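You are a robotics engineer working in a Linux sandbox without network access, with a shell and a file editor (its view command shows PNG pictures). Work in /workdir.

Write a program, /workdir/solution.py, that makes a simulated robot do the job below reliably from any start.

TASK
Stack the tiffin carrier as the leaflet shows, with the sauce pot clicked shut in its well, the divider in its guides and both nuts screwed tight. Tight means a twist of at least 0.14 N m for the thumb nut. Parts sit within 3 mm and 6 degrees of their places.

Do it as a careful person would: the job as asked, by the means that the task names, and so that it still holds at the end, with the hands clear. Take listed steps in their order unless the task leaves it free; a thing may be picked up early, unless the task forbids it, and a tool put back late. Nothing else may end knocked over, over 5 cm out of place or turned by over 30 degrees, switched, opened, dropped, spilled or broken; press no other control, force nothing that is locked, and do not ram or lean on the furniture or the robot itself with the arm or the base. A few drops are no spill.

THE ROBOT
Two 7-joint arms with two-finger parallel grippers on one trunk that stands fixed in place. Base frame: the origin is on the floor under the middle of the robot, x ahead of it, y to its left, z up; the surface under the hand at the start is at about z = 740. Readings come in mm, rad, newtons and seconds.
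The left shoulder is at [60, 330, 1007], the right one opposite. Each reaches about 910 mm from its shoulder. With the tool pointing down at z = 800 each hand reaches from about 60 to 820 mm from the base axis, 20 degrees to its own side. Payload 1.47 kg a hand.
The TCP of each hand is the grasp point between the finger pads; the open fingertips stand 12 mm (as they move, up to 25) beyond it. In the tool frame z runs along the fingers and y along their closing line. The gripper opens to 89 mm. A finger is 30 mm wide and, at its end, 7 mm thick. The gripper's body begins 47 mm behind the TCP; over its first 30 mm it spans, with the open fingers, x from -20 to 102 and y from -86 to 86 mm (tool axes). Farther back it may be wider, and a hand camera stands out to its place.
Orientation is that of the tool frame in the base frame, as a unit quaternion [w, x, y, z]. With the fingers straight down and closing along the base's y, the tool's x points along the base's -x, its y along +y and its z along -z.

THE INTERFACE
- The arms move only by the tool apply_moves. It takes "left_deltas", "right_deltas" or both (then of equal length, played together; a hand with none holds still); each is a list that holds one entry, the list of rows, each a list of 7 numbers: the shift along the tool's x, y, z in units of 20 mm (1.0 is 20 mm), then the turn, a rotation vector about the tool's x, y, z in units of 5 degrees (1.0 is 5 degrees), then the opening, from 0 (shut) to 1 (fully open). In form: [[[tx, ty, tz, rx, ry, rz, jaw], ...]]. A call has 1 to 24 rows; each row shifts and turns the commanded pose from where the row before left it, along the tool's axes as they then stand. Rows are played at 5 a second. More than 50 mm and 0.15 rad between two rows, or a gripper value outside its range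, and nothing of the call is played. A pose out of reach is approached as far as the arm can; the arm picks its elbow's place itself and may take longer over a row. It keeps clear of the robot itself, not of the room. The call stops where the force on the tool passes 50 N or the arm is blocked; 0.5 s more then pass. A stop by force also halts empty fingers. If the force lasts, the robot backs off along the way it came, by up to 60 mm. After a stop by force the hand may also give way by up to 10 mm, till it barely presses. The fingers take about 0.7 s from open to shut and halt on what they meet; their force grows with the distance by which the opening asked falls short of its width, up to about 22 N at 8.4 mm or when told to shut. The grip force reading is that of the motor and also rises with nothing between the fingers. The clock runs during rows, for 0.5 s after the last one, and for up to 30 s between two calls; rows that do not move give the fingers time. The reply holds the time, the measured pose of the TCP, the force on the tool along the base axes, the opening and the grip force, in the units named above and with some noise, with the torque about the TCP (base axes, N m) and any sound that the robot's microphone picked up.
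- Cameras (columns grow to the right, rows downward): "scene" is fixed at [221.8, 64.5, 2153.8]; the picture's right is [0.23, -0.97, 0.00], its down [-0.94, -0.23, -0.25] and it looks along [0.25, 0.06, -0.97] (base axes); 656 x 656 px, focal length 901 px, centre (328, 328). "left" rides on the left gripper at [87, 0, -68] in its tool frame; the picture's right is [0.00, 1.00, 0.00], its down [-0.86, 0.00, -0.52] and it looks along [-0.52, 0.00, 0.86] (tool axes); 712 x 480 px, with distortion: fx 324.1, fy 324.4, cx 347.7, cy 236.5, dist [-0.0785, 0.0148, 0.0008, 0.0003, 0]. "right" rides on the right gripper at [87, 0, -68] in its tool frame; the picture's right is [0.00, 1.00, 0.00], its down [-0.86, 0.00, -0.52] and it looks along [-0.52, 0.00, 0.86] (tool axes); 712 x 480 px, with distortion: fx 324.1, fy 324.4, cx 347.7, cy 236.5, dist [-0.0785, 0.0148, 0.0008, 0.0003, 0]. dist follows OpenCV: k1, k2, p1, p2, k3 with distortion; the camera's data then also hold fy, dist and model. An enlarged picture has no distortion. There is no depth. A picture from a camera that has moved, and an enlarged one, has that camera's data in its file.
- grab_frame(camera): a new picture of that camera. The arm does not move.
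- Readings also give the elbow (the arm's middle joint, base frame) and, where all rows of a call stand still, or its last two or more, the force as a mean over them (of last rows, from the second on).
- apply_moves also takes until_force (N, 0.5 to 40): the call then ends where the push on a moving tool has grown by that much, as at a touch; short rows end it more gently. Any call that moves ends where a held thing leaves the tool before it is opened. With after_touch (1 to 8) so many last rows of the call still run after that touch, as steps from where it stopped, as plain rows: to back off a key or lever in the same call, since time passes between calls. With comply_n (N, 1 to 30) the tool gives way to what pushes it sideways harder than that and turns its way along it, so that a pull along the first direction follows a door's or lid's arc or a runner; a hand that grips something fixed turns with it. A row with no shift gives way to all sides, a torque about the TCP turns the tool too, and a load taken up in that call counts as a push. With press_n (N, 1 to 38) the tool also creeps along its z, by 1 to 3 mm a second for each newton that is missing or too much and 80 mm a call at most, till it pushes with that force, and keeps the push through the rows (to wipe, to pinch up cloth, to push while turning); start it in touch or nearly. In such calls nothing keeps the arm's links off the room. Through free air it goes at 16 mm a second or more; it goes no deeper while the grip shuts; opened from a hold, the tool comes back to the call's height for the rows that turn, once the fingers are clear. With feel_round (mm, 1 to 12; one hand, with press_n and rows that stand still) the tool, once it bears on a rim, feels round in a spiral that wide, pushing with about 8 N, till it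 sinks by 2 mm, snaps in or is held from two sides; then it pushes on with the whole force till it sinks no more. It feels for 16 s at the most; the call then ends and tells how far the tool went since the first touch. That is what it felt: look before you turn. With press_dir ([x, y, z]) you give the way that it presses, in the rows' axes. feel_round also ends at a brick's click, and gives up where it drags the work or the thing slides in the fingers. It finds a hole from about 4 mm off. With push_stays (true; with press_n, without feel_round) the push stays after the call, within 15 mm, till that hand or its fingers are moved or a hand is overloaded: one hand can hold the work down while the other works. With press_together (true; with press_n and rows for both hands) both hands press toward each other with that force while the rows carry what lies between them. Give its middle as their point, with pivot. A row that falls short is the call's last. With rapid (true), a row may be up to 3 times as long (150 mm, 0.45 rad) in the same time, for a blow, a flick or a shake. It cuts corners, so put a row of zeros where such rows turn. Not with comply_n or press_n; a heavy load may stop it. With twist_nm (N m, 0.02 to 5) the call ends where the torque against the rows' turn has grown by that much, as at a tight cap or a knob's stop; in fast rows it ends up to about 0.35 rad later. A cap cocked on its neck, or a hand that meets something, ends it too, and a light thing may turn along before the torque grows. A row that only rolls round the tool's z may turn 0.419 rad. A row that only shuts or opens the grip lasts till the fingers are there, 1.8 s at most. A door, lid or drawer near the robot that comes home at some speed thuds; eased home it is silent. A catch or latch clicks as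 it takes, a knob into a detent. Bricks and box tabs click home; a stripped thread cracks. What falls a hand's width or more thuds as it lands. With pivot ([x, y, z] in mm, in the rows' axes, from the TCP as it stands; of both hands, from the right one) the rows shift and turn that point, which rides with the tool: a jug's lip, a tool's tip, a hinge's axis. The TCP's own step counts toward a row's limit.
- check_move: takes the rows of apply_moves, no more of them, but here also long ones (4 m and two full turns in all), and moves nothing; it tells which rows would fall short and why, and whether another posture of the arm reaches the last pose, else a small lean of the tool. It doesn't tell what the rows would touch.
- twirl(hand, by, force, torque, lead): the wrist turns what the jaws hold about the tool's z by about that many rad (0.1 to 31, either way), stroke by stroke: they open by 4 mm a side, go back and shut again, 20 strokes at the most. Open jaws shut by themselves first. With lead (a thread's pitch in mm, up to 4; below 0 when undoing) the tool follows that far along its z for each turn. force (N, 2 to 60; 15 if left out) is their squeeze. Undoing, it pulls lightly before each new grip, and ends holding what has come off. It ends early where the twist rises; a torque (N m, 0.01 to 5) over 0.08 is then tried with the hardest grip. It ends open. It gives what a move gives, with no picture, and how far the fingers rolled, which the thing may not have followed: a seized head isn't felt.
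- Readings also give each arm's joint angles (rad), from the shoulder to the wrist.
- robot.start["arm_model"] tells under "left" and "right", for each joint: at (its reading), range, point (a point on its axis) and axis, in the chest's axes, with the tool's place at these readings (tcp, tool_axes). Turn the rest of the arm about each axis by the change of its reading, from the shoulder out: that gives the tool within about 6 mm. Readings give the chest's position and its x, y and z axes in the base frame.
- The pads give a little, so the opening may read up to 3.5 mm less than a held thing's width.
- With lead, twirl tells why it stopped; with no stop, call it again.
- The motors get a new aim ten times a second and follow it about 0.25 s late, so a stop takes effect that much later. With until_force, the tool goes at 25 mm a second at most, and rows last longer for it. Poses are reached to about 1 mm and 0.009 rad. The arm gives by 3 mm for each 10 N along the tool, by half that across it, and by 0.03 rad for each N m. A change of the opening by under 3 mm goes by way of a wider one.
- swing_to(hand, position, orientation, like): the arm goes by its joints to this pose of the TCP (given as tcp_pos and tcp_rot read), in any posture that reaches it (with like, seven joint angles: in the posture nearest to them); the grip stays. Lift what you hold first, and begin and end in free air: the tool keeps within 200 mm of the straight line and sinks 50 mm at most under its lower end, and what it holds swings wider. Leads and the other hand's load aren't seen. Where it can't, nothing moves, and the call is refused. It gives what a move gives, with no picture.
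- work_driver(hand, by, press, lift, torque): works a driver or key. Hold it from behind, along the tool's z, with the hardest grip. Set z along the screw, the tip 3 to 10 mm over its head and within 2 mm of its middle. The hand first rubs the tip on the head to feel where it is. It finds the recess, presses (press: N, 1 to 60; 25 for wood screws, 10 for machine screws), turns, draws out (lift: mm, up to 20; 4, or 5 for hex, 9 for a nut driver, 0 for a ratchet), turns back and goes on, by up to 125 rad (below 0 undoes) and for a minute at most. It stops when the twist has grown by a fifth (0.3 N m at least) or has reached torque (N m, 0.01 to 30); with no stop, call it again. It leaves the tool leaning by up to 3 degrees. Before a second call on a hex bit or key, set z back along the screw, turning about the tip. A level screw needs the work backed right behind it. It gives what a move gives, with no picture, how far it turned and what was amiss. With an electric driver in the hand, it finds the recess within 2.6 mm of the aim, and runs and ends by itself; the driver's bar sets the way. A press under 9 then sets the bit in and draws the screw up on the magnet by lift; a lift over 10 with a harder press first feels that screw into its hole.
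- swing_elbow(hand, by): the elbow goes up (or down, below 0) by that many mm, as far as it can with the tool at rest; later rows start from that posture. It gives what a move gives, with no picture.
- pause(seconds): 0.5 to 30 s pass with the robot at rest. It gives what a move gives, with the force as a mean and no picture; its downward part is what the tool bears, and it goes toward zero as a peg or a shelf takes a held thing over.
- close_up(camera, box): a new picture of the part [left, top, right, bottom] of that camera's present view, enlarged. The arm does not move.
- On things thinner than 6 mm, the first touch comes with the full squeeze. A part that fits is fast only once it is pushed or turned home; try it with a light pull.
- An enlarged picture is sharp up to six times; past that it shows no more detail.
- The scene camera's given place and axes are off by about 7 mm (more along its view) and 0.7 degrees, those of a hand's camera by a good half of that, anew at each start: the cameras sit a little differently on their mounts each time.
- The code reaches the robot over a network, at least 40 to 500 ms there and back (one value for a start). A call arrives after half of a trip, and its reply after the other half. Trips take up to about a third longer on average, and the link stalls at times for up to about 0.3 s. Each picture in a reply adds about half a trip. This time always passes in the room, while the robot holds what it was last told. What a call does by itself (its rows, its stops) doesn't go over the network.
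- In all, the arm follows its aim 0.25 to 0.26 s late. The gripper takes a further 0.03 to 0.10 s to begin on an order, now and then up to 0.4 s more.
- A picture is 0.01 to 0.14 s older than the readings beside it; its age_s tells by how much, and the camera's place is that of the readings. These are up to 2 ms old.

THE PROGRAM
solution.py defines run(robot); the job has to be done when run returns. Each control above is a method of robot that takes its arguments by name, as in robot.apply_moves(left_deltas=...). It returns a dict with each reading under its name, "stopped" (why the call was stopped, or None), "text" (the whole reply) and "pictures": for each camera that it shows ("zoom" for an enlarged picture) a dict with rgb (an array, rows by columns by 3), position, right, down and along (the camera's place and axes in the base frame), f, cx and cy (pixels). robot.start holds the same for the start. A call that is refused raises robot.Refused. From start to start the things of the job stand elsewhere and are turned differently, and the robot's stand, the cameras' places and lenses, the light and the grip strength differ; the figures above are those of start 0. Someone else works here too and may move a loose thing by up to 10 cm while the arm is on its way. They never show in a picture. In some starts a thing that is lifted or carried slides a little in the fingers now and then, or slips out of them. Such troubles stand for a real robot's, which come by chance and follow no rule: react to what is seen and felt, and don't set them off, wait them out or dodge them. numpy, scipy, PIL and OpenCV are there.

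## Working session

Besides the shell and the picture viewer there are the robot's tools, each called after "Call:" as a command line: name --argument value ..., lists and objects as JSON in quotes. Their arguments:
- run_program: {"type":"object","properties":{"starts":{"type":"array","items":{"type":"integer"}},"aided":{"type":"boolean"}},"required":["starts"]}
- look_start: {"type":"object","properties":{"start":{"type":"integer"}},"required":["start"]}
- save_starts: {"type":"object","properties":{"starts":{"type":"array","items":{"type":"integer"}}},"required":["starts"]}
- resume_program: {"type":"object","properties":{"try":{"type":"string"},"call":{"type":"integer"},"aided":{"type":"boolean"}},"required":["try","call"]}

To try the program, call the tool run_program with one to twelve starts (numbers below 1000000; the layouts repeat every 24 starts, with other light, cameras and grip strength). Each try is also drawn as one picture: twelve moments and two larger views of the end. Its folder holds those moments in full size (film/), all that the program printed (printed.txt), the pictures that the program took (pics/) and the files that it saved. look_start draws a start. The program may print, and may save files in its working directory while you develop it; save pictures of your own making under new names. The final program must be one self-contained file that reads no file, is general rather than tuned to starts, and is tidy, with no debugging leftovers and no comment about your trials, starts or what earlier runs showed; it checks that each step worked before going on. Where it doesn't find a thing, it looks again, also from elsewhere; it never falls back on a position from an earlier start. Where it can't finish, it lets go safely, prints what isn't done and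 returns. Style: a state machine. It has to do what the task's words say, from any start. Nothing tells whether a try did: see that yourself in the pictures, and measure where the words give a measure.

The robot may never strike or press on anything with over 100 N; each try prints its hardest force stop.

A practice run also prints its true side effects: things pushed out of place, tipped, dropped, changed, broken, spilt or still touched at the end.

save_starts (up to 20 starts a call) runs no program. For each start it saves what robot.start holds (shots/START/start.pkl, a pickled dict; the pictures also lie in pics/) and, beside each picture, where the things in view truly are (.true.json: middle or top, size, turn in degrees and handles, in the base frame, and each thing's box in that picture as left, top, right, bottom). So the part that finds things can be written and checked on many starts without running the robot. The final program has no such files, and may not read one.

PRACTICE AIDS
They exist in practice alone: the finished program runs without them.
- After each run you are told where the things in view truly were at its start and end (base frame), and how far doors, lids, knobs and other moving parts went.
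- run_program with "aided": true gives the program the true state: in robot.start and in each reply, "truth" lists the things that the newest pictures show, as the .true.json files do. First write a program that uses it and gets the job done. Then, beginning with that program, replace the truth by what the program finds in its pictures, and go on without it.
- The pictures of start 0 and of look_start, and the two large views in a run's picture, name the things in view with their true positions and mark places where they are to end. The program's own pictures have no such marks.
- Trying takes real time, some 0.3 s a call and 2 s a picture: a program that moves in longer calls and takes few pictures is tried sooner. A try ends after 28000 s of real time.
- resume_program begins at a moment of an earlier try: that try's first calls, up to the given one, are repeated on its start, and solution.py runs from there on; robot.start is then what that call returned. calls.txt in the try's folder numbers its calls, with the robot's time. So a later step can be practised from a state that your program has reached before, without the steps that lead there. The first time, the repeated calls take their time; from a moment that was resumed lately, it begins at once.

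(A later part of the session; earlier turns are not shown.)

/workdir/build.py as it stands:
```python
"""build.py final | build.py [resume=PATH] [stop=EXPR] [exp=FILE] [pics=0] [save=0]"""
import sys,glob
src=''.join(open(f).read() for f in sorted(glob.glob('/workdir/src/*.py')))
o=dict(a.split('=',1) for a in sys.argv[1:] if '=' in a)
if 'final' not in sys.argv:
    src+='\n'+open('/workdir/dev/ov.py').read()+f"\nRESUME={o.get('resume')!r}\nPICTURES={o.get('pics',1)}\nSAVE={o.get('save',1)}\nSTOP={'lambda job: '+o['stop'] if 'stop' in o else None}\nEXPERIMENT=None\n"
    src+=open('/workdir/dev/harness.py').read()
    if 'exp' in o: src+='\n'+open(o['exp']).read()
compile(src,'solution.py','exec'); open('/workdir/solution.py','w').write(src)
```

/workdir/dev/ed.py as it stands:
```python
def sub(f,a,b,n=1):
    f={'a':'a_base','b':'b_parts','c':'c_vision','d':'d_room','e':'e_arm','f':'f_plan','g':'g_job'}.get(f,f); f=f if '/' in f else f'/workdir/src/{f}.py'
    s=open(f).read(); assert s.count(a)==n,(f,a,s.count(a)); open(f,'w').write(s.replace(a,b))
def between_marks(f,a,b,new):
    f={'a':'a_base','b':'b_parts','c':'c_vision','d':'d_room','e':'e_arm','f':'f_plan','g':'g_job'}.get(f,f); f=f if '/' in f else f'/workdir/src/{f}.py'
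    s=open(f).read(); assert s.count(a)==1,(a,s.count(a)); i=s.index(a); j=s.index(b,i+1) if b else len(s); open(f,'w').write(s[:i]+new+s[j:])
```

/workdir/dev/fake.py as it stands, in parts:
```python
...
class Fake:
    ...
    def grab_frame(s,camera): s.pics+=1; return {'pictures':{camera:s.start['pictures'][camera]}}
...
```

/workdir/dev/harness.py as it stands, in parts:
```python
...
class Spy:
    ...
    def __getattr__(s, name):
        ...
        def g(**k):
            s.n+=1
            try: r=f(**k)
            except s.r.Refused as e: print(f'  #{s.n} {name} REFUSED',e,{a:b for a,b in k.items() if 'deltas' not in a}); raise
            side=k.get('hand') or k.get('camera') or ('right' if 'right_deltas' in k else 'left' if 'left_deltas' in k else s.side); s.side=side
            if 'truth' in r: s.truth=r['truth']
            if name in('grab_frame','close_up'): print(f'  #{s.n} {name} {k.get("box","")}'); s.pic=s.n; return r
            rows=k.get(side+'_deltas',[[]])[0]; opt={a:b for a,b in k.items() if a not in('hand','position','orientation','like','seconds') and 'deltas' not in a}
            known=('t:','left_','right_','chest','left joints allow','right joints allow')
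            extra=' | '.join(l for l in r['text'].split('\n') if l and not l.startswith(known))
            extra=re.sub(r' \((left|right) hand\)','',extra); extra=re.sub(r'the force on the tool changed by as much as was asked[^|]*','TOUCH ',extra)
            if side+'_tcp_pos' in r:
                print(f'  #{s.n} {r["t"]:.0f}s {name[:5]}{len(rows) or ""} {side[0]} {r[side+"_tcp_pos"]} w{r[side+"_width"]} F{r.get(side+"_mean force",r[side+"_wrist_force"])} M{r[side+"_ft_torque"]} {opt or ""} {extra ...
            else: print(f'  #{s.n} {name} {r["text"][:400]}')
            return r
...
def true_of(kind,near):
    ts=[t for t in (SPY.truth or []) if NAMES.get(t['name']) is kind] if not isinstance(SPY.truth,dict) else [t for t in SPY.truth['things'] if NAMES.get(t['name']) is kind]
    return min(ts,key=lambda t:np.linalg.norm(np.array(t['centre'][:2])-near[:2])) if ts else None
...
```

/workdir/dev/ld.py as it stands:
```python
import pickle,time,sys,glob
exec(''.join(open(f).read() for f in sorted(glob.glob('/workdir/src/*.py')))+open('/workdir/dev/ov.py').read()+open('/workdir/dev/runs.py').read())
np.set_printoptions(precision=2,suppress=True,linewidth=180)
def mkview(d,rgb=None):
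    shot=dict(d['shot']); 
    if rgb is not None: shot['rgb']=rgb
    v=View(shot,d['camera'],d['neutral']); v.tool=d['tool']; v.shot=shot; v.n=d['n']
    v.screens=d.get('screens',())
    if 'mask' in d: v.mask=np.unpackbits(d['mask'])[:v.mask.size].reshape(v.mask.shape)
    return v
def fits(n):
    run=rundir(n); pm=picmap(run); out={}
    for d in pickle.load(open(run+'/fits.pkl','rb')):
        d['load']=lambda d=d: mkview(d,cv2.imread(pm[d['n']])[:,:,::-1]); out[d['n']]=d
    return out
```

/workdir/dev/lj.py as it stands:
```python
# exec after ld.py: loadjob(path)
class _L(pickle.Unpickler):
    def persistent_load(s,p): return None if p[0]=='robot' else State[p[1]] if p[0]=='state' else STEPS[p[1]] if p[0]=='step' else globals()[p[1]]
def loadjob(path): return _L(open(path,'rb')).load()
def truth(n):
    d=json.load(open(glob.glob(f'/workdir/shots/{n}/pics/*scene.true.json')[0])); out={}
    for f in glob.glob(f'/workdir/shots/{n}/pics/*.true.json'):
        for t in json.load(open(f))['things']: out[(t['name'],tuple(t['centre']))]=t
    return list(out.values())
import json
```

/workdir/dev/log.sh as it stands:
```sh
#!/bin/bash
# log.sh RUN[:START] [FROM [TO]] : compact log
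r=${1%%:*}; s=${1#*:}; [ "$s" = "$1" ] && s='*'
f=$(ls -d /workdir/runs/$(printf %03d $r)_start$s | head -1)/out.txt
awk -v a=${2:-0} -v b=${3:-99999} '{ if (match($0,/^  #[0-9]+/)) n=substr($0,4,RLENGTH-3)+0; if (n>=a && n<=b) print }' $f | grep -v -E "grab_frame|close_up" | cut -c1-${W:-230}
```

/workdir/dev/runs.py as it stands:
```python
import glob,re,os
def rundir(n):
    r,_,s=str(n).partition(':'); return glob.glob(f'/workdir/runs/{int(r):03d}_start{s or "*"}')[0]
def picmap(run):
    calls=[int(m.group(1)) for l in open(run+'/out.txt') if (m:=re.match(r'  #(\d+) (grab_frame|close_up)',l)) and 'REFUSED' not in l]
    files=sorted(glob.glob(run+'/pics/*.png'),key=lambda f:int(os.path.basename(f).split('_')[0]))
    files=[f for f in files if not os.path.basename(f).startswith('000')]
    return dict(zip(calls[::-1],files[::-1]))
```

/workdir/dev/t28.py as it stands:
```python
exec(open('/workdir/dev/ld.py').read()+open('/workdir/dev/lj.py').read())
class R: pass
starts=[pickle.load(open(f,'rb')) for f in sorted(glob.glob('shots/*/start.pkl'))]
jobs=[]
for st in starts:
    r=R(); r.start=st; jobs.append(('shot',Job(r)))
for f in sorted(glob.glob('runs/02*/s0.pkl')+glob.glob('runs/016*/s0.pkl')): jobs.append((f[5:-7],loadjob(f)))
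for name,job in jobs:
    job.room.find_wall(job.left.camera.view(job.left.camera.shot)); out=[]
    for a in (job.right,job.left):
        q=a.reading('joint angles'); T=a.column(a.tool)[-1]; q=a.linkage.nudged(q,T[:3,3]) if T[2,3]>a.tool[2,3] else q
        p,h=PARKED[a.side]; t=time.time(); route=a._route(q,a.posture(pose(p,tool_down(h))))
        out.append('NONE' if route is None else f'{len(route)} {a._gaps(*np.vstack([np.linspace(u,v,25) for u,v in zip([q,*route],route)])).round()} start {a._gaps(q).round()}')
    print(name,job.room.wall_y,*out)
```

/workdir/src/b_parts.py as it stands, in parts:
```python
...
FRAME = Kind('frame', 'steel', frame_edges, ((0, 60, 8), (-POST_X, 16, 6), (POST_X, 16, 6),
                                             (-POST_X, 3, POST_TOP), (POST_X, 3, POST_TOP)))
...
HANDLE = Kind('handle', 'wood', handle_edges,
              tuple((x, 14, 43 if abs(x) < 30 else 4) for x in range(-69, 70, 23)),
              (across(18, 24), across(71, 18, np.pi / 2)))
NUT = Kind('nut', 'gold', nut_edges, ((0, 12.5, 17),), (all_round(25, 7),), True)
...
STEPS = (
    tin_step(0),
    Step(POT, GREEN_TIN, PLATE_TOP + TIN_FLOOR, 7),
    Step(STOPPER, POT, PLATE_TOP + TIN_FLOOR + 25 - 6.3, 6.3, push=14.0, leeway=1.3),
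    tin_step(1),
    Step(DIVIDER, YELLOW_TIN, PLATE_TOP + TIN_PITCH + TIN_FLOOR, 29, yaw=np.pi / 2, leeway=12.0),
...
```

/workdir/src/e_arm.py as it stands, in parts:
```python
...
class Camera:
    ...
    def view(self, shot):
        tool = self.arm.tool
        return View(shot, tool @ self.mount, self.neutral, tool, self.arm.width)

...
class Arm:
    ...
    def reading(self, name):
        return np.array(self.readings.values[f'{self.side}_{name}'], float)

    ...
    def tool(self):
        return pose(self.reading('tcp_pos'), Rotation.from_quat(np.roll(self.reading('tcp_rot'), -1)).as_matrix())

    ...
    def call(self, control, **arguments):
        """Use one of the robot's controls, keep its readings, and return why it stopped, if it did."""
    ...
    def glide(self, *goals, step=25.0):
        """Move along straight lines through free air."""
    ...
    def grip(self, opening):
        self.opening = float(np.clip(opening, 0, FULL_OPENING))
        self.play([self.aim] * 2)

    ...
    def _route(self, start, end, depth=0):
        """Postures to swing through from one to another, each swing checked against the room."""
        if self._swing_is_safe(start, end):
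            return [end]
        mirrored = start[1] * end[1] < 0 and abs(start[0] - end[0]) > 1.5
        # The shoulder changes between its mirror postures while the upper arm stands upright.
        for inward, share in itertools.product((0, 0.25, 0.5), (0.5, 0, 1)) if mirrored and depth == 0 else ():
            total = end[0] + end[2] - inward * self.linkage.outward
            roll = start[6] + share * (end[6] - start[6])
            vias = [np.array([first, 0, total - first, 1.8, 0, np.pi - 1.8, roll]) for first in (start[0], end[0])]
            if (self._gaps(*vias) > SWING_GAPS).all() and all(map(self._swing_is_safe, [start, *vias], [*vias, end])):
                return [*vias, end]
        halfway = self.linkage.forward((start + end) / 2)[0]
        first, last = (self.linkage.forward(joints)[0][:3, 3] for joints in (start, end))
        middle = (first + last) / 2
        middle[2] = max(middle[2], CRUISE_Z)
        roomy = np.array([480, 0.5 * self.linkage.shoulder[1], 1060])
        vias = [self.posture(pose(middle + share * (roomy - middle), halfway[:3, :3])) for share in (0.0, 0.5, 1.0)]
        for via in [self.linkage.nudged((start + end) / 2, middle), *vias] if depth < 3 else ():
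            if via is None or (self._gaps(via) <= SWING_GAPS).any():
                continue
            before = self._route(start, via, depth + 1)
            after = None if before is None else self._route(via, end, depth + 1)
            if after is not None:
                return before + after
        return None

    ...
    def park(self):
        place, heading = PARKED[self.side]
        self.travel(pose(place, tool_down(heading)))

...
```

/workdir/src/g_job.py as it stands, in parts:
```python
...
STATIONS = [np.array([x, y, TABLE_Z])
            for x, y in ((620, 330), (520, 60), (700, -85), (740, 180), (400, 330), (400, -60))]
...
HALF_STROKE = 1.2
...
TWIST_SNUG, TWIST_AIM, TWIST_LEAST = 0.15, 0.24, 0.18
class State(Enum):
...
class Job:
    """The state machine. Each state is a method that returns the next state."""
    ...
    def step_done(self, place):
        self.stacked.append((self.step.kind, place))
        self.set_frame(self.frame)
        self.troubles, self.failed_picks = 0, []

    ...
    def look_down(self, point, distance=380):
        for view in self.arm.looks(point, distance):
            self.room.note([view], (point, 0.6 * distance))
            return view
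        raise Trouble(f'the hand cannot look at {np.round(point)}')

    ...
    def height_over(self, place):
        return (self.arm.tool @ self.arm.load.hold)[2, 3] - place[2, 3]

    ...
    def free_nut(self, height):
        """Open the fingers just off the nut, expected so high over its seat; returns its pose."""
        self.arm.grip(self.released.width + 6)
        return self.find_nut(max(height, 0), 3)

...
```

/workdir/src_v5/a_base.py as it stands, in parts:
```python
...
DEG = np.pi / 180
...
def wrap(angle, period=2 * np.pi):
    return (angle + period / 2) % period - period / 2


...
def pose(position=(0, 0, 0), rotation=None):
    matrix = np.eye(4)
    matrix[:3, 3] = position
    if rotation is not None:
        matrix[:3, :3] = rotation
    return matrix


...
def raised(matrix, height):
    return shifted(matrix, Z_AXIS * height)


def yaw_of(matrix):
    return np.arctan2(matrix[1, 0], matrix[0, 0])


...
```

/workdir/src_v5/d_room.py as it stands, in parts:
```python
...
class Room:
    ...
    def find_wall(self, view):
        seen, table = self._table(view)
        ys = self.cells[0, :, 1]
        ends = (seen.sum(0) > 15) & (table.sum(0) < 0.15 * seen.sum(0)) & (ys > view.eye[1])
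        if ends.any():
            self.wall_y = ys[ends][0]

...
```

```bash
cd /workdir && for s in 23 40 48 50 51 53 54 57; do grep -E "^  #[3-7] .*swing" runs/020_start$s/out.txt | sed 's/ w[0-9.]* / /; s/M\[.*//' | tr '\n' ' '; echo; done; python3 - <<'EOF'
import sys; sys.path.insert(0,'dev')
from ed import *
sub('e','''        for inward, share in itertools.product((0, 0.25, 0.5), (0.5, 0, 1)) if mirrored and depth == 0 else ():
            total = end[0] + end[2] - inward * self.linkage.outward
            roll = start[6] + share * (end[6] - start[6])
''','''        for inward in (0.0, 0.25, 0.5) if mirrored and depth == 0 else ():
            total = end[0] + end[2] - inward * self.linkage.outward * self.linkage.signs[0]
            roll = (start[6] + end[6]) / 2
''')
EOF
python3 - <<'EOF'
exec(open('/workdir/dev/ld.py').read()+open('/workdir/dev/lj.py').read())
j=loadjob('/workdir/runs/020_start49/s0.pkl'); print(j.left.linkage.signs,j.right.linkage.signs)
EOF
python3 dev/t28.py | awk '{$3="";$4="";$5="";$6="";$7="";$8=""; print}' | column -c 200
```

```text
  #3 8s swing l [532.9, 412.5, 1051.1] F[0.0, 0.1, 0.0]    #4 11s swing l [329.5, 319.6, 1059.8] F[-0.5, -0.1, -0.3]    #5 13s swing l [581.3, 331.0, 1037.4] F[0.3, 0.7, 0.1]  
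  #3 6s swing l [532.9, 412.9, 1050.6] F[0.4, -0.3, -0.6]    #4 9s swing l [532.9, 412.4, 1050.6] F[0.7, -0.1, -1.0]    #5 13s swing l [329.3, 320.0, 1059.9] F[-0.7, 0.2, -0.2]    #6 15s swing l [582.3, 330.5, 1037.5] F[-1.2, 0.7, -1.2]  
  #3 13s swing l [531.8, 400.5, 1051.7] F[-10.7, -20.4, 0.3]    #4 18s swing l [330.3, 319.6, 1060.1] F[0.8, 0.4, -0.4]    #5 20s swing l [579.8, 330.8, 1037.3] F[-0.8, 0.1, 0.9]  
  #3 6s swing l [532.3, 400.5, 1051.2] F[-11.5, -19.3, 0.3]    #4 10s swing l [532.4, 400.7, 1051.0] F[-10.2, -19.5, 0.2]    #5 16s swing l [330.2, 320.2, 1059.9] F[0.1, 0.4, 0.2]    #6 18s swing l [581.8, 328.3, 1036.6] F[-0.1, 1.0, -0.6]  
  #3 7s swing l [532.7, 412.7, 1051.2] F[0.2, 0.1, 0.4]    #4 11s swing l [329.6, 320.4, 1059.8] F[0.7, 0.1, -0.8]    #5 12s swing l [582.2, 329.9, 1037.7] F[0.2, -0.4, -0.1]  
  #3 8s swing l [532.8, 412.4, 1050.8] F[0.6, -0.2, 0.1]    #4 12s swing l [329.8, 320.6, 1060.0] F[0.0, -0.1, -0.3]    #5 14s swing l [582.6, 330.0, 1036.4] F[0.6, 0.5, 0.6]  
  #3 8s swing l [330.3, 320.4, 1059.9] F[-0.3, -0.2, -0.7]    #4 10s swing l [581.5, 329.6, 1036.5] F[0.1, 0.2, -0.8]    #7 14s swing l [486.6, 79.1, 1037.1] F[-0.2, -0.2, -0.1]  
  #3 6s swing l [532.1, 402.8, 1052.8] F[-8.5, -15.4, 3.3]    #4 11s swing l [532.4, 403.0, 1052.5] F[-7.8, -15.6, 3.3]    #5 17s swing l [329.7, 319.5, 1060.7] F[-0.5, 0.4, -0.4]    #6 19s swing l [582.0, 329.7, 1036.3] F[0.2, 0.0, 0.8]  
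[-1.  1. -1.  1. -1.  1. -1.] [1. 1. 1. 1. 1. 1. 1.]bash: column: command not found
```

```bash
cd /workdir && python3 dev/t28.py | sed -E 's/ [12] \[[0-9. ]*\] start \[[0-9. ]*\]//' | paste - - - ; cat > dev/touch.py <<'EOF'
"""touch.py RUN : forces over 4 N at the end of moves that expect no contact"""
import sys,glob,re,numpy as np
for f in sorted(glob.glob(f'/workdir/runs/{int(sys.argv[1]):03d}_start*/out.txt')):
    st=''; out=[]
    for l in open(f):
        if l.startswith('=='): st=l.split()[1][6:]+l.split()[3]
        m=re.match(r'  #(\d+) \d+s (\w+) ([lr]) \[(.*?)\] w\S+ F\[(.*?)\] M\[(.*?)\] (.*)',l)
        if m and not st.startswith(('seat','tighten','screw','finish')):
            F=np.array(eval(m[5]))
            if np.linalg.norm(F-[0,0,np.clip(F[2],-2,0)])>float(sys.argv[2] if len(sys.argv)>2 else 4.5) and '{' not in m[7]: out.append(f'#{m[1]}:{st}:{m[2]}:{np.linalg.norm(F):.0f}')
    print(f.split('/')[-2],*out)
EOF
python3 dev/touch.py 20; python3 dev/touch.py 16
```

```text
shot 492.0 3 [37. 21.] start [37. 66.]	shot 492.0 3 [47. 21.] start [47. 67.]	shot 492.0 3 [94. -5.] start [103.  -5.]
shot 500.0 3 [102.  -4.] start [190.  -4.]	shot 492.0 3 [ 94. -15.] start [155. -15.]	shot 604.0 3 [ 67. 104.] start [ 67. 104.]
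shot 500.0 3 [102. -15.] start [146. -15.]	shot 500.0 3 [39. 29.] start [39. 65.]	shot 504.0 3 [106.  -2.] start [177.  -2.]
shot 496.0 3 [98. -9.] start [156.  -9.]	shot 496.0 3 [90. 25.] start [ 97. 119.]	shot 596.0 3 [ 80. 103.] start [149. 185.]
shot 500.0 3 [32. 29.] start [32. 36.]	shot 496.0 3 [92. 25.] start [133. 153.]	shot 496.0 3 [57. 25.] start [57. 86.]
shot 492.0 3 [66. 21.] start [66. 82.]	shot 496.0 3 [ 98. -10.] start [145. -10.]	shot 496.0 3 [98. -9.] start [170.  -9.]
shot 600.0 3 [ 68. 107.] start [ 84. 134.]	shot 492.0 3 [80. 21.] start [ 80. 107.]	shot 492.0 3 [ 4. 17.] start [ 4. 17.]
shot 544.0 3 [28. 50.] start [75. 99.]	shot 488.0 3 [ 90. -23.] start [ 98. -23.]	shot 500.0 3 [102.   1.] start [134.   1.]
016_start18 496.0 3 [90. 25.] start [ 97. 119.]	016_start19 596.0 3 [ 80. 103.] start [149. 185.]	016_start20 496.0 3 [92. 25.] start [133. 153.]
016_start21 496.0 3 [57. 25.] start [57. 86.]	016_start22 492.0 3 [66. 21.] start [66. 82.]	016_start23 496.0 3 [ 98. -10.] start [145. -10.]
016_start28 596.0 3 [56. 96.] start [56. 99.]	016_start33 496.0 3 [62. 25.] start [62. 53.]	016_start34 492.0 3 [86. 21.] start [110. 124.]
016_start37 600.0 3 [54. 98.] start [ 54. 102.]	016_start40 496.0 3 [ 98. -13.] start [121. -13.]	016_start8 488.0 3 [ 90. -23.] start [ 98. -23.]
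020_start23 496.0 3 [ 98. -10.] start [145. -10.]	020_start37 600.0 3 [54. 98.] start [ 54. 102.]	020_start40 496.0 3 [ 98. -13.] start [121. -13.]
020_start48 496.0 3 [81. 26.] start [ 81. 100.]	020_start49 504.0 3 [32. 33.] start [32. 77.]	020_start50 492.0 3 [84. 21.] start [ 85. 112.]
020_start51 496.0 3 [98. -9.] start [132.  -9.]	020_start52 596.0 3 [45. 85.] start [45. 85.]	020_start53 500.0 3 [102.  -6.] start [180.  -6.]
020_start54 492.0 1 [23. 95.] start [23. 95.]	020_start55 544.0 3 [13. 49.] start [13. 49.]	020_start57 496.0 3 [67. 25.] start [70. 99.]
020_start23
020_start37
020_start40
020_start48 #2:survey0:swing:23 #3:survey0:swing:23
020_start49 #4:survey0:swing:16 #5:survey0:swing:17 #6:survey0:swing:6 #7:recover0:pause:6 #9:recover0:apply1:6 #11:survey0:apply1:7
020_start50 #3:survey0:swing:22 #4:survey0:swing:22
020_start51
020_start52
020_start53
020_start54
020_start55
020_start57 #3:survey0:swing:18 #4:survey0:swing:18
016_start18
016_start19
016_start20
016_start21
016_start22
016_start23
016_start28
016_start33
016_start34
016_start37
016_start40
016_start8
```

```bash
cd /workdir && cat > dev/x7.py <<'EOF'
# practice only (aided): who turns when the nut is tightened
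def probe(job,tag,n=2):
    a=job.arm; v=[]
    for _ in range(n): a.call('pause',seconds=0.5); v.append(a.reading('ft_torque')[2])
    SPY.grab_frame(camera='left'); nut=true_of(NUT,job.seat[:3,3]); fr=true_of(FRAME,job.seat[:3,3]); h=true_of(HANDLE,job.seat[:3,3])
    g=lambda t,k='yaw': t[k] if t else np.nan
    print(f'PROBE {tag} hand {yaw_of(a.tool)/DEG:.1f} nut {g(nut)} frame {g(fr)} handle {g(h)} rel {wrap(g(nut)-g(fr),360)} M {np.mean(v):.3f} w {a.width} grip {a.reading("grasp_force")} z {g(nut,"centre")}')
    return g(nut)-g(fr)
def regrip(job,middle,at):
    a=job.arm; a.grip(31); a.roll(middle,at,0.4); a.grip(0)
def run_down(job,limit):
    arm=job.arm; height,middle=job.height_over(job.seat),arm.aim; job.released,arm.load=arm.load,None
    for _ in range(30):
        stiff=arm.roll(middle,HALF_STROKE,0.14 if height>0.8 else 0.06,twist_nm=TWIST_SNUG)
        if height<1.5: probe(job,f'stroke stiff={stiff}')
        nut=job.free_nut(height-0.3); height=nut[2,3]-job.seat[2,3]; print('HEIGHT',height)
        sunk=(arm.tool@job.released.hold)[2,3]-nut[2,3]
        if sunk>1: arm.glide(raised(arm.aim,-sunk))
        arm.roll(middle,-HALF_STROKE,0.4); arm.grip(0)
        if stiff or height<limit: return middle
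def undo(job,middle,n=16):
    regrip(job,middle,0.8); probe(job,'shut')
    for k in range(1,n+1): job.arm.roll(middle,0.8-0.06*k,0.07); probe(job,'undo')
def loosen(job,middle):
    regrip(job,middle,0.8); job.arm.roll(middle,-0.6,0.06); probe(job,'loosened'); regrip(job,middle,-1.2)
def twirl(job,**k):
    job.arm.call('twirl',hand='left',lead=1.0,**k); job.arm.opening=job.arm.width; probe(job,f'twirl{k}',1)
def screw(job):
    arm=job.arm
    if len(job.stacked)==8:
        middle=run_down(job,0.25); rels=[]
        for _ in range(4):
            for a in np.arange(-11,13)*0.1:
                arm.roll(middle,a,0.06); rels.append(probe(job,'inc'))
                if len(rels)>10 and abs(wrap(rels[-1]-rels[-11],360))<3: break
            else: regrip(job,middle,-1.2); continue
            break
        undo(job,middle); regrip(job,middle,-1.2)
        arm.roll(middle,1.2,0.14,twist_nm=0.15); probe(job,'fast stop'); regrip(job,middle,-1.2)
        arm.roll(middle,0,0.06,twist_nm=0.15); probe(job,'slow stop'); regrip(job,middle,-1.2)
        arm.roll(middle,-0.4,0.06); probe(job,'plain 0.8'); regrip(job,middle,-1.2)
        arm.roll(middle,-0.4,0.14); probe(job,'fast plain 0.8')
        loosen(job,middle); arm.roll(middle,1.2,0.06,twist_nm=0.12); probe(job,'slow stop 0.12'); regrip(job,middle,-1.2)
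        for _ in range(5): arm.roll(arm.aim,0.25,0.06); probe(job,'short 0.25'); arm.grip(31); arm.grip(0)
    else:
        middle=run_down(job,-5); regrip(job,middle,0); probe(job,'shut')
        twirl(job,by=1.5,force=15,torque=0.22); twirl(job,by=1.5,force=15,torque=0.22)
        undo(job,middle); regrip(job,middle,0)
        twirl(job,by=3,force=15,torque=0.22); twirl(job,by=1,force=60,torque=0.3)
        arm.grip(0)
    nut=job.free_nut(0); arm.glide(arm.aim@pose((0,0,-45)),step=12); job.step_done(nut)
    return State.FIND_CARRIER if len(job.stacked)<len(STEPS) else State.FINISH
Job.state_screw=screw
EOF
python3 build.py exp=dev/x7.py pics=0
```

```text
(no output)
```

Call:
run_program --starts '[48,49]' --aided true

```text
start 48: the program ran to its end; ended at 1676 s after 1178 calls; force stops 0; side effects: none; picture: runs/021_start48/film.png
truly, at the start (base frame, mm): tiffin frame middle [605.0, 175.0, 832.0], turned -86.0 degrees; green tiffin tin middle [427.0, 404.0, 762.0], turned -100.0 degrees; yellow tiffin tin middle [774.0, 335.0, 762.0], turned -87.0 degrees; pink tiffin tin middle [546.0, -111.0, 762.0], turned -106.0 degrees; divider middle [715.0, 97.0, 761.0], turned -91.0 degrees; sauce pot middle [785.0, 88.0, 752.0], turned -12.0 degrees; tiffin lid middle [715.0, -46.0, 752.0], turned -97.0 degrees; tiffin handle middle [766.0, -170.0, 761.0], turned 16.0 degrees; sauce pot stopper middle [471.0, 110.0, 747.0], turned 154.0 degrees; thumb nut middle [534.0, 293.0, 748.0], turned -172.0 degrees; thumb nut middle [596.0, 349.0, 748.0], turned -76.0 degrees; pink baby bottle middle [560.0, -425.0, 796.0], turned -90.0 degrees; teal baby bottle middle [645.0, -425.0, 796.0], turned -90.0 degrees; bottle caddy middle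 [640.0, -575.0, 756.0], turned -90.0 degrees; pink collar middle [560.0, -340.0, 749.0], turned -90.0 degrees; blue powder pot middle [560.0, -730.0, 761.0], turned -90.0 degrees
truly, at the end (base frame, mm): tiffin frame middle [605.0, 176.0, 832.0], turned -86.0 degrees; green tiffin tin middle [605.0, 176.0, 770.0], turned -86.0 degrees; yellow tiffin tin middle [605.0, 176.0, 811.0], turned -86.0 degrees; pink tiffin tin middle [606.0, 176.0, 852.0], turned -86.0 degrees; tiffin lid middle [606.0, 177.0, 883.0], turned -77.0 degrees; tiffin handle middle [605.0, 175.0, 916.0], turned -86.0 degrees; thumb nut middle [599.0, 244.0, 908.0], turned -166.0 degrees; thumb nut middle [610.0, 107.0, 908.0], turned -116.0 degrees; pink baby bottle middle [560.0, -425.0, 796.0], turned -90.0 degrees; pink collar middle [560.0, -340.0, 749.0], turned -90.0 degrees
!! slid pink tin SEAT [-0.1  0.   0.6] [0.1 0.8 0.1]

start 49: the program ran to its end; ended at 1580 s after 1173 calls; force stops 1, the hardest at 50 N; side effects: none; picture: runs/021_start49/film.png
truly, at the start (base frame, mm): tiffin frame middle [641.0, 176.0, 832.0], turned -97.0 degrees; green tiffin tin middle [422.0, 373.0, 762.0], turned 34.0 degrees; yellow tiffin tin middle [736.0, 388.0, 762.0], turned -107.0 degrees; pink tiffin tin middle [495.0, -118.0, 762.0], turned 130.0 degrees; divider middle [766.0, 188.0, 761.0], turned -86.0 degrees; sauce pot middle [404.0, 157.0, 752.0], turned 170.0 degrees; tiffin lid middle [751.0, 0.0, 752.0], turned -95.0 degrees; tiffin handle middle [790.0, -142.0, 761.0], turned -1.0 degrees; sauce pot stopper middle [423.0, 46.0, 747.0], turned -160.0 degrees; thumb nut middle [617.0, 11.0, 748.0], turned 87.0 degrees; thumb nut middle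 [531.0, 155.0, 748.0], turned -166.0 degrees; pink hood middle [560.0, -255.0, 763.0], turned -90.0 degrees; teal hood middle [645.0, -255.0, 763.0], turned -90.0 degrees; pink collar middle [560.0, -340.0, 749.0], turned -90.0 degrees; yellow hood middle [730.0, -255.0, 763.0], turned -90.0 degrees; teal collar middle [645.0, -340.0, 749.0], turned -90.0 degrees
truly, at the end (base frame, mm): tiffin frame middle [641.0, 177.0, 832.0], turned -96.0 degrees; green tiffin tin middle [641.0, 177.0, 770.0], turned -96.0 degrees; yellow tiffin tin middle [642.0, 176.0, 811.0], turned 84.0 degrees; pink tiffin tin middle [642.0, 176.0, 852.0], turned 84.0 degrees; tiffin lid middle [642.0, 176.0, 883.0], turned -56.0 degrees; tiffin handle middle [640.0, 176.0, 916.0], turned 84.0 degrees; thumb nut middle [633.0, 108.0, 908.0], turned 111.0 degrees; thumb nut middle [648.0, 245.0, 908.0], turned 145.0 degrees; pink baby bottle middle [560.0, -425.0, 796.0], turned -90.0 degrees; pink collar middle [560.0, -340.0, 749.0], turned -90.0 degrees
survey the left arm was stopped: stopped (left hand): the force on the tool passed its limit at 50 N (the readings are from after the stop); the commanded pose is now the measured one
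pick the fingers closed to 0.0 mm on the yellow tin
```

```bash
cd /workdir; W=200 dev/log.sh 21:49 0 16; python3 dev/touch.py 21; grep -B14 -A6 "fingers closed to" runs/021_start49/out.txt | cut -c1-200 | head -40
```

```text
== state_survey step 0 call 0 real 0
  #1 1s apply2 r [456.9, -70.3, 1024.0] w88.6 F[-0.2, 0.0, -0.2] M[0.02, 0.02, -0.04]  
  #2 3s swing r [269.7, -480.5, 1060.0] w88.6 F[-0.6, -0.5, -0.6] M[-0.02, -0.04, -0.01]  
  #3 4s apply2 l [468.8, 386.9, 1025.2] w88.7 F[0.3, 0.0, 0.1] M[0.02, 0.0, -0.01]  
  #4 7s swing l [537.6, 293.0, 1050.7] w88.7 F[-0.2, 0.1, 0.2] M[0.02, 0.0, 0.0]  
  #5 12s swing l [537.6, 292.9, 1050.6] w88.7 F[0.6, -0.1, -0.5] M[0.01, 0.01, -0.01]  
  #6 15s swing l [387.8, 455.0, 1018.7] w89.6 F[-1.6, -5.2, 2.3] M[0.3, -0.08, 0.04]  stops so far: 1, the hardest at 50 N | stopped: the force on the tool passed its limit at 50 N (the readings are f
!! TROUBLE state_survey the left arm was stopped: stopped (left hand): the force on the tool passed its limit at 50 N (the readings are from after the stop); the commanded pose is now the measured one
SURVEY: the left arm was stopped: stopped (left hand): the force on the tool passed its limit at 50 N (the readings are from after the stop); the commanded pose is now the measured one
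== state_recover step 0 call 6 real 11
  #7 16s pause l [388.0, 454.7, 1018.8] w89.6 F[-0.94, -5.19, 2.16] M[0.27, -0.1, 0.02]  stops so far: 1, the hardest at 50 N
  #8 17s apply2 l [388.0, 454.7, 1018.8] w89.6 F[-0.87, -4.92, 2.2] M[0.26, -0.06, 0.0]  stops so far: 1, the hardest at 50 N
  #9 18s apply1 l [388.1, 454.5, 1023.5] w88.9 F[0.1, -3.8, -2.6] M[0.08, -0.01, -0.04]  stops so far: 1, the hardest at 50 N
== state_survey step 0 call 9 real 14
  #10 19s swing r [270.4, -480.4, 1060.1] w88.6 F[-0.5, 0.0, 1.0] M[-0.02, 0.02, -0.01]  stops so far: 1, the hardest at 50 N
  #11 20s apply1 l [388.0, 454.4, 1023.8] w88.9 F[-1.2, -2.1, -2.0] M[0.03, 0.01, -0.04]  stops so far: 1, the hardest at 50 N
  #12 22s swing l [419.3, 275.9, 1051.0] w88.9 F[-0.2, -0.2, 0.0] M[0.04, 0.04, -0.02]  stops so far: 1, the hardest at 50 N
  #13 24s swing l [329.9, 319.6, 1059.5] w88.9 F[0.1, -0.4, -0.2] M[0.02, -0.02, -0.03]  stops so far: 1, the hardest at 50 N
  #14 26s swing l [581.3, 330.8, 1037.3] w88.9 F[-0.6, 0.0, 0.2] M[0.01, 0.02, -0.01]  stops so far: 1, the hardest at 50 N
  #15 27s pause l [581.1, 330.9, 1036.7] w88.9 F[0.01, -0.03, -0.16] M[-0.01, -0.02, -0.01]  stops so far: 1, the hardest at 50 N
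021_start48
021_start49 #6:survey0:swing:6 #7:recover0:pause:6 #8:recover0:apply2:5 #829:enter8:apply1:5
  #249 grab_frame 
 TIN #249 yellow tin [0.5]
== state_pick step 3 call 249 real 434
 PICK left lean 0 skew 0 at [682.6  377.41 788.95] heading -78 gap 10.4 relay None
  #250 368s apply2 l [668.9, 252.7, 976.8] w22.8 F[0.11, 0.06, 0.16] M[-0.01, 0.02, 0.01]  stops so far: 1, the hardest at 50 N
  #251 370s apply2 l [669.8, 252.5, 1026.7] w22.8 F[0.5, -0.6, 0.4] M[0.02, 0.0, -0.02]  stops so far: 1, the hardest at 50 N
  #252 371s swing l [682.2, 376.9, 1025.0] w22.8 F[0.4, 0.7, 0.1] M[0.02, -0.01, 0.02]  stops so far: 1, the hardest at 50 N
  #253 373s apply8 l [681.9, 378.3, 843.9] w22.8 F[0.0, 0.3, -0.2] M[0.03, 0.01, 0.02]  stops so far: 1, the hardest at 50 N
  #254 374s pause l [681.8, 378.5, 844.2] w22.8 F[0.01, 0.3, -0.03] M[-0.01, 0.02, -0.02]  stops so far: 1, the hardest at 50 N
  #255 close_up [10, 57, 464, 363]
 FIT fit_level tin_edges #255 at [735.98 388.49 740.  ] yaw 73.4 tilt 0.0 moved [0.18 0.21 0.  ] [ 0.    0.   -0.12] agree 0.94
  #256 376s apply2 l [681.9, 378.6, 823.4] w22.8 F[0.2, 0.3, 0.4] M[0.01, 0.03, -0.02]  stops so far: 1, the hardest at 50 N
  #257 378s apply7 l [682.8, 376.7, 789.2] w22.8 F[0.5, -1.3, -0.4] M[-0.01, 0.01, -0.03] {'until_force': 6} stops so far: 1, the hardest at 50 N
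  #258 379s apply2 l [682.7, 376.7, 789.2] w0.0 F[0.17, 0.07, 0.05] M[0.02, 0.0, -0.02]  stops so far: 1, the hardest at 50 N
!! TROUBLE state_pick the fingers closed to 0.0 mm on the yellow tin
PICK: the fingers closed to 0.0 mm on the yellow tin
== state_recover step 3 call 258 real 444
  #259 380s pause l [682.7, 376.7, 789.2] w0.0 F[0.07, 0.01, -0.05] M[0.02, 0.0, 0.0]  stops so far: 1, the hardest at 50 N
  #260 382s apply2 l [682.7, 376.7, 789.2] w7.9 F[-0.1, 0.07, -0.18] M[0.0, 0.01, 0.01]  stops so far: 1, the hardest at 50 N
  #261 384s apply10 l [682.0, 377.3, 1025.0] w7.9 F[0.1, -1.4, -0.4] M[-0.01, 0.0, -0.01]  stops so far: 1, the hardest at 50 N
== state_find_carrier step 3 call 261 real 447
  #262 386s apply2 l [682.3, 377.7, 1024.9] w88.6 F[-0.06, 0.17, 0.08] M[-0.01, 0.0, -0.03]  stops so far: 1, the hardest at 50 N
```

```bash
cd /workdir && for s in 48 49; do echo "--- $s"; grep -E "^PROBE|^HEIGHT (-|0|1)" runs/021_start$s/out.txt | sed -E 's/ handle \S+//; s/ z \[.*//; s/ grip \S+//; s/\.0 / /g; s/PROBE //; s/HEIGHT (.{5}).*/H\1/' | awk '/^(inc|undo) /{ if($1!=p) printf "\n%s: ",$1; p=$1; printf "[h%.0f r%s f%s %.2f] ",$3,$9,$7,$11; next} {p=""; printf "\n%s",$0}'; echo; done; grep -h twirl runs/021_start4*/out.txt | grep "#" | cut -c1-300
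```

```text
--- 48

H1.693
H1.141
stroke stiff=False hand -78.4 nut 56 frame -85 rel 141 M 0.020 w 23.9
H0.790
stroke stiff=False hand -78.2 nut -81 frame -84 rel 3 M 0.025 w 24.5
H0.460
stroke stiff=True hand 34.6 nut -101 frame -84 rel -17 M -0.110 w 23.9
H0.059
inc: [h54 r-21 f-85 0.20] [h48 r-21 f-85 0.12] [h42 r-21 f-85 0.06] [h36 r-21 f-85 0.05] [h30 r-21 f-85 0.04] [h25 r-23 f-85 0.19] [h19 r-28 f-85 0.18] [h13 r-30 f-85 0.17] [h8 r-30 f-85 0.14] [h2 r-30 f-85 0.08] [h-4 r-30 f-85 0.05] [h-10 r-30 f-85 0.04] [h-15 r-31 f-85 0.16] [h-21 r-31 f-85 0.15] [h-27 r-31 f-85 0.10] [h-33 r-31 f-85 0.04] [h-38 r-30 f-85 -0.01] 
shut hand -55.5 nut -115 frame -85 rel -30 M 0.010 w 24.8
undo: [h-52 r-30 f-85 -0.10] [h-49 r-30 f-85 -0.04] [h-45 r-30 f-85 -0.01] [h-42 r-30 f-85 -0.05] [h-38 r-30 f-85 -0.20] [h-35 r-28 f-85 -0.20] [h-32 r-25 f-85 -0.17] [h-28 r-21 f-85 -0.17] [h-24 r-18 f-85 -0.13] [h-21 r-14 f-85 -0.10] [h-17 r-11 f-85 -0.10] [h-14 r-7 f-85 -0.07] [h-11 r-4 f-85 -0.03] [h-7 r0 f-85 0.00] [h-4 r2 f-84 0.00] [h-1 r6 f-84 -0.03] 
fast stop hand 33.6 nut -102 frame -85 rel -17 M -0.125 w 24.0
slow stop hand 56.2 nut -107 frame -85 rel -22 M -0.055 w 24.3
plain 0.8 hand 13.6 nut -115 frame -85 rel -30 M 0.130 w 24.7
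fast plain 0.8 hand 13.6 nut -115 frame -85 rel -30 M 0.140 w 24.7
loosened hand 24.6 nut -53 frame -84 rel 31 M -0.015 w 24.5
slow stop 0.12 hand 9.9 nut -96 frame -84 rel -12 M -0.115 w 24.4
short 0.25 hand 45.2 nut -104 frame -84 rel -20 M 0.110 w 25.3
short 0.25 hand 30.7 nut -105 frame -85 rel -20 M 0.070 w 24.0
short 0.25 hand 16.8 nut -115 frame -85 rel -30 M 0.210 w 24.3
short 0.25 hand 2.3 nut -115 frame -85 rel -30 M 0.030 w 24.8
short 0.25 hand -12.1 nut -115 frame -85 rel -30 M 0.135 w 24.2
H1.625
H1.269
stroke stiff=False hand -62.5 nut 17 frame -85 rel 102 M 0.015 w 24.4
H0.859
stroke stiff=False hand -62.8 nut -121 frame -85 rel -36 M -0.020 w 24.9
H0.449
stroke stiff=True hand 43.1 nut -151 frame -85 rel -66 M -0.065 w 24.0
H0.153
shut hand 6.2 nut -151 frame -85 rel -66 M 0.020 w 25.0
twirl{'by': 1.5, 'force': 15, 'torque': 0.22} hand 2.2 nut -164 frame -85 rel -79 M 0.040 w 37.5
twirl{'by': 1.5, 'force': 15, 'torque': 0.22} hand -2.7 nut -166 frame -85 rel -81 M 0.020 w 37.5
shut hand -39.6 nut -166 frame -85 rel -81 M 0.005 w 24.9
undo: [h-36 r-81 f-85 -0.05] [h-33 r-81 f-85 -0.07] [h-29 r-81 f-85 -0.12] [h-26 r-79 f-85 -0.19] [h-23 r-76 f-85 -0.12] [h-19 r-73 f-85 -0.17] [h-16 r-70 f-85 -0.18] [h-12 r-66 f-85 -0.17] [h-9 r-63 f-85 -0.10] [h-5 r-59 f-85 -0.10] [h-2 r-56 f-85 -0.05] [h2 r-52 f-85 -0.01] [h5 r-49 f-85 -0.01] [h9 r-45 f-85 -0.05] [h12 r-41 f-85 -0.04] [h15 r-38 f-85 -0.01] 
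twirl{'by': 3, 'force': 15, 'torque': 0.22} hand -46.5 nut -166 frame -85 rel -81 M -0.030 w 38.1
twirl{'by': 1, 'force': 60, 'torque': 0.3} hand -103.6 nut -166 frame -86 rel -80 M 0.000 w 37.5
--- 49

H1.970
H1.531
H1.044
stroke stiff=False hand -75.5 nut 142 frame -96 rel -122 M -0.005 w 24.7
H0.625
stroke stiff=True hand 46.2 nut 125 frame -96 rel -139 M -0.055 w 24.2
H0.841
inc: [h57 r-139 f-96 0.05] [h51 r-139 f-96 0.04] [h45 r-143 f-96 0.13] [h39 r-148 f-96 0.13] [h34 r-153 f-96 0.20] [h28 r-153 f-96 0.23] [h22 r-153 f-96 0.18] [h16 r-153 f-96 0.09] [h10 r-153 f-96 -0.03] [h5 r-153 f-97 0.12] [h-1 r-153 f-97 0.22] [h-7 r-153 f-97 0.19] [h-12 r-153 f-98 0.10] [h-18 r-153 f-98 0.07] [h-24 r-153 f-98 0.10] 
shut hand -52.7 nut 110 frame -97 rel -153 M -0.015 w 24.3
undo: [h-50 r-150 f-97 -0.17] [h-46 r-147 f-97 -0.19] [h-42 r-144 f-97 -0.14] [h-39 r-140 f-97 -0.15] [h-35 r-137 f-97 -0.14] [h-32 r-133 f-97 -0.10] [h-28 r-130 f-97 -0.06] [h-25 r-126 f-97 -0.03] [h-21 r-122 f-97 -0.01] [h-18 r-119 f-97 -0.03] [h-14 r-115 f-97 -0.03] [h-11 r-111 f-97 -0.06] [h-8 r-108 f-97 -0.03] [h-4 r-104 f-97 -0.04] [h-1 r-101 f-97 -0.01] [h3 r-97 f-97 -0.04] 
fast stop hand 17.8 nut 123 frame -96 rel -141 M -0.195 w 23.8
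slow stop hand 47.4 nut 122 frame -96 rel -142 M -0.135 w 24.1
plain 0.8 hand 16.8 nut 111 frame -96 rel -153 M 0.055 w 24.8
fast plain 0.8 hand 16.6 nut 111 frame -96 rel -153 M 0.065 w 24.9
loosened hand 27.9 nut -169 frame -95 rel -74 M -0.045 w 24.2
slow stop 0.12 hand -4.8 nut 129 frame -96 rel -135 M -0.100 w 24.4
short 0.25 hand 48.2 nut 123 frame -96 rel -141 M 0.105 w 24.1
short 0.25 hand 33.8 nut 111 frame -96 rel -153 M 0.235 w 24.4
short 0.25 hand 19.7 nut 111 frame -96 rel -153 M 0.110 w 24.7
short 0.25 hand 5.5 nut 111 frame -96 rel -153 M 0.155 w 23.8
short 0.25 hand -8.8 nut 111 frame -96 rel -153 M 0.130 w 24.4
H1.787
H1.545
H1.374
stroke stiff=False hand -57.4 nut 178 frame -96 rel -86 M 0.010 w 25.0
H0.592
stroke stiff=True hand 56.6 nut 161 frame -96 rel -103 M -0.115 w 24.0
H0.483
shut hand 11.2 nut 161 frame -96 rel -103 M -0.015 w 24.9
twirl{'by': 1.5, 'force': 15, 'torque': 0.22} hand -16.4 nut 148 frame -96 rel -116 M -0.010 w 37.4
twirl{'by': 1.5, 'force': 15, 'torque': 0.22} hand -21.3 nut 145 frame -96 rel -119 M -0.020 w 37.4
shut hand -34.7 nut 145 frame -96 rel -119 M -0.020 w 24.8
undo: [h-31 r-119 f-96 -0.12] [h-28 r-119 f-96 -0.07] [h-24 r-119 f-96 0.00] [h-21 r-118 f-96 -0.10] [h-18 r-118 f-96 -0.21] [h-14 r-115 f-96 -0.12] [h-10 r-112 f-96 -0.12] [h-7 r-108 f-96 -0.15] [h-4 r-105 f-96 -0.12] [h-0 r-102 f-96 -0.12] [h3 r-98 f-96 -0.07] [h7 r-95 f-96 -0.05] [h10 r-91 f-96 -0.06] [h14 r-88 f-96 -0.04] [h17 r-84 f-96 -0.03] [h20 r-81 f-96 -0.01] 
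twirl{'by': 3, 'force': 15, 'torque': 0.22} hand -24.2 nut 146 frame -96 rel -118 M -0.010 w 37.6
twirl{'by': 1, 'force': 60, 'torque': 0.3} hand -89 nut 145 frame -96 rel -119 M -0.030 w 38.0
  #1085 1552s twirl l [598.4, 243.3, 931.6] w37.5 F[-0.09, 0.15, -0.08] M[0.0, 0.0, 0.04] {'lead': 1.0, 'by': 1.5, 'force': 15, 'torque': 0.22} fingers rolled: 0.559 | strokes: 2 | stopped: the twist at the wrist rose to the torque asked for
  #1088 1565s twirl l [598.1, 243.9, 931.7] w37.5 F[-0.03, 0.18, 0.02] M[-0.01, -0.04, 0.0] {'lead': 1.0, 'by': 1.5, 'force': 15, 'torque': 0.22} fingers rolled: 0.035 | strokes: 2 | stopped: the twist at the wrist rose to the torque asked for
  #1164 1654s twirl l [598.8, 244.0, 929.8] w38.1 F[0.28, -0.12, -0.06] M[0.01, 0.02, -0.03] {'lead': 1.0, 'by': 3, 'force': 15, 'torque': 0.22} fingers rolled: 3.002 | strokes: 4
  #1167 1662s twirl l [599.0, 242.8, 930.1] w37.5 F[0.13, -0.03, -0.32] M[-0.02, -0.01, 0.01] {'lead': 1.0, 'by': 1, 'force': 60, 'torque': 0.3} fingers rolled: 0.995 | strokes: 1
  #1080 1466s twirl l [648.1, 245.2, 931.8] w37.4 F[-0.12, 0.1, 0.02] M[0.01, 0.0, -0.01] {'lead': 1.0, 'by': 1.5, 'force': 15, 'torque': 0.22} stops so far: 1, the hardest at 50 N | fingers rolled: 0.367 | strokes: 2 | stopped: the twist at the wrist rose to the torque asked for
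  #1083 1478s twirl l [648.1, 245.6, 931.8] w37.4 F[-0.11, 0.07, 0.05] M[-0.01, 0.03, -0.02] {'lead': 1.0, 'by': 1.5, 'force': 15, 'torque': 0.22} stops so far: 1, the hardest at 50 N | fingers rolled: 0.035 | strokes: 2 | stopped: the twist at the wrist rose to the torque asked for
  #1159 1550s twirl l [648.2, 245.3, 931.9] w37.6 F[-0.02, 0.12, -0.05] M[0.0, 0.04, 0.01] {'lead': 1.0, 'by': 3, 'force': 15, 'torque': 0.22} stops so far: 1, the hardest at 50 N | fingers rolled: 0.367 | strokes: 2 | stopped: the twist at the wrist rose to the torque asked for
  #1162 1567s twirl l [648.2, 245.2, 931.5] w38.0 F[0.2, -0.18, -0.08] M[0.02, -0.04, 0.01] {'lead': 1.0, 'by': 1, 'force': 60, 'torque': 0.3} stops so far: 1, the hardest at 50 N | fingers rolled: 0.995 | strokes: 2
```

```bash
cd /workdir && grep -n "PARKED" src_v4/*.py src_v3/*.py; python3 - <<'EOF'
exec(open('/workdir/dev/ld.py').read()+open('/workdir/dev/lj.py').read())
for r in ('020','021'):
    j=loadjob(f'/workdir/runs/{r}_start49/s6.pkl'); print(j.left.reading('joint angles'))
print(j.left.linkage.low,j.left.linkage.high)
import re
for s in (23,37,40,48,49,50,51,52,53,54,55,57):
    t=open(f'/workdir/runs/020_start{s}/out.txt').read().split('== state_tighten')[1:]
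    print(s,[max(map(float,re.findall(r'TWIST (\S+)',x))) for x in t])
EOF
python3 - <<'EOF'
import sys; sys.path.insert(0,'/workdir/dev')
from ed import *
sub('/workdir/dev/harness.py',"""            if side+'_tcp_pos' in r:
""","""            if name=='swing_to':
                dq=np.array(r[side+'_joint angles'])-k['like']
                if np.abs(dq).max()>0.25 or s.n<10: extra+=f' POSTURE like {np.array(k["like"])} got {np.array(r[side+"_joint angles"])}'
            if side+'_tcp_pos' in r:
""")
EOF
cat > dev/x8.py <<'EOF'
def exp(job):
    job.room.find_wall(job.left.camera.view(job.left.camera.shot)); job.right.park(); print('Q0',job.left.reading('joint angles'))
    try: job.left.park(); job.look_down(STATIONS[0],400)
    except Trouble as e: print('!!',e)
EXPERIMENT=exp
EOF
python3 build.py exp=dev/x8.py
```

```text
[-1.14  0.01  1.11  1.97 -0.44  1.72  0.34]
[ 0.35 -0.02 -0.34  2.01 -0.53  1.76  0.27]
[-3.05 -2.02 -3.05 -0.05 -3.05 -1.66 -3.05] [3.05 2.06 3.05 3.16 3.05 3.11 3.05]
23 [0.225, 0.242, 0.205]
37 [0.25, 0.232, 0.268]
40 [0.182, 0.25, 0.235, 0.235, 0.24, 0.232, 0.247]
48 [0.153, 0.205, 0.198, 0.21, 0.238, 0.18, 0.185, 0.208, 0.2, 0.165, 0.203, 0.21, 0.195, 0.205, 0.188, 0.185, 0.195, 0.18]
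49 [0.258, 0.278]
50 [0.178, 0.142, 0.173, 0.188, 0.173, 0.215, 0.215, 0.22, 0.23]
51 [0.23, 0.242, 0.212, 0.235, 0.223, 0.225, 0.245]
52 [0.245, 0.255]
53 [0.217, 0.21, 0.193, 0.175, 0.21, 0.202, 0.202, 0.205, 0.165]
54 [0.167, 0.14, 0.147, 0.16, 0.14, 0.193, 0.14, 0.15, 0.155]
55 [0.188, 0.158, 0.21, 0.245]
57 [0.215, 0.215, 0.198, 0.23, 0.203, 0.223, 0.22, 0.223, 0.222]
```

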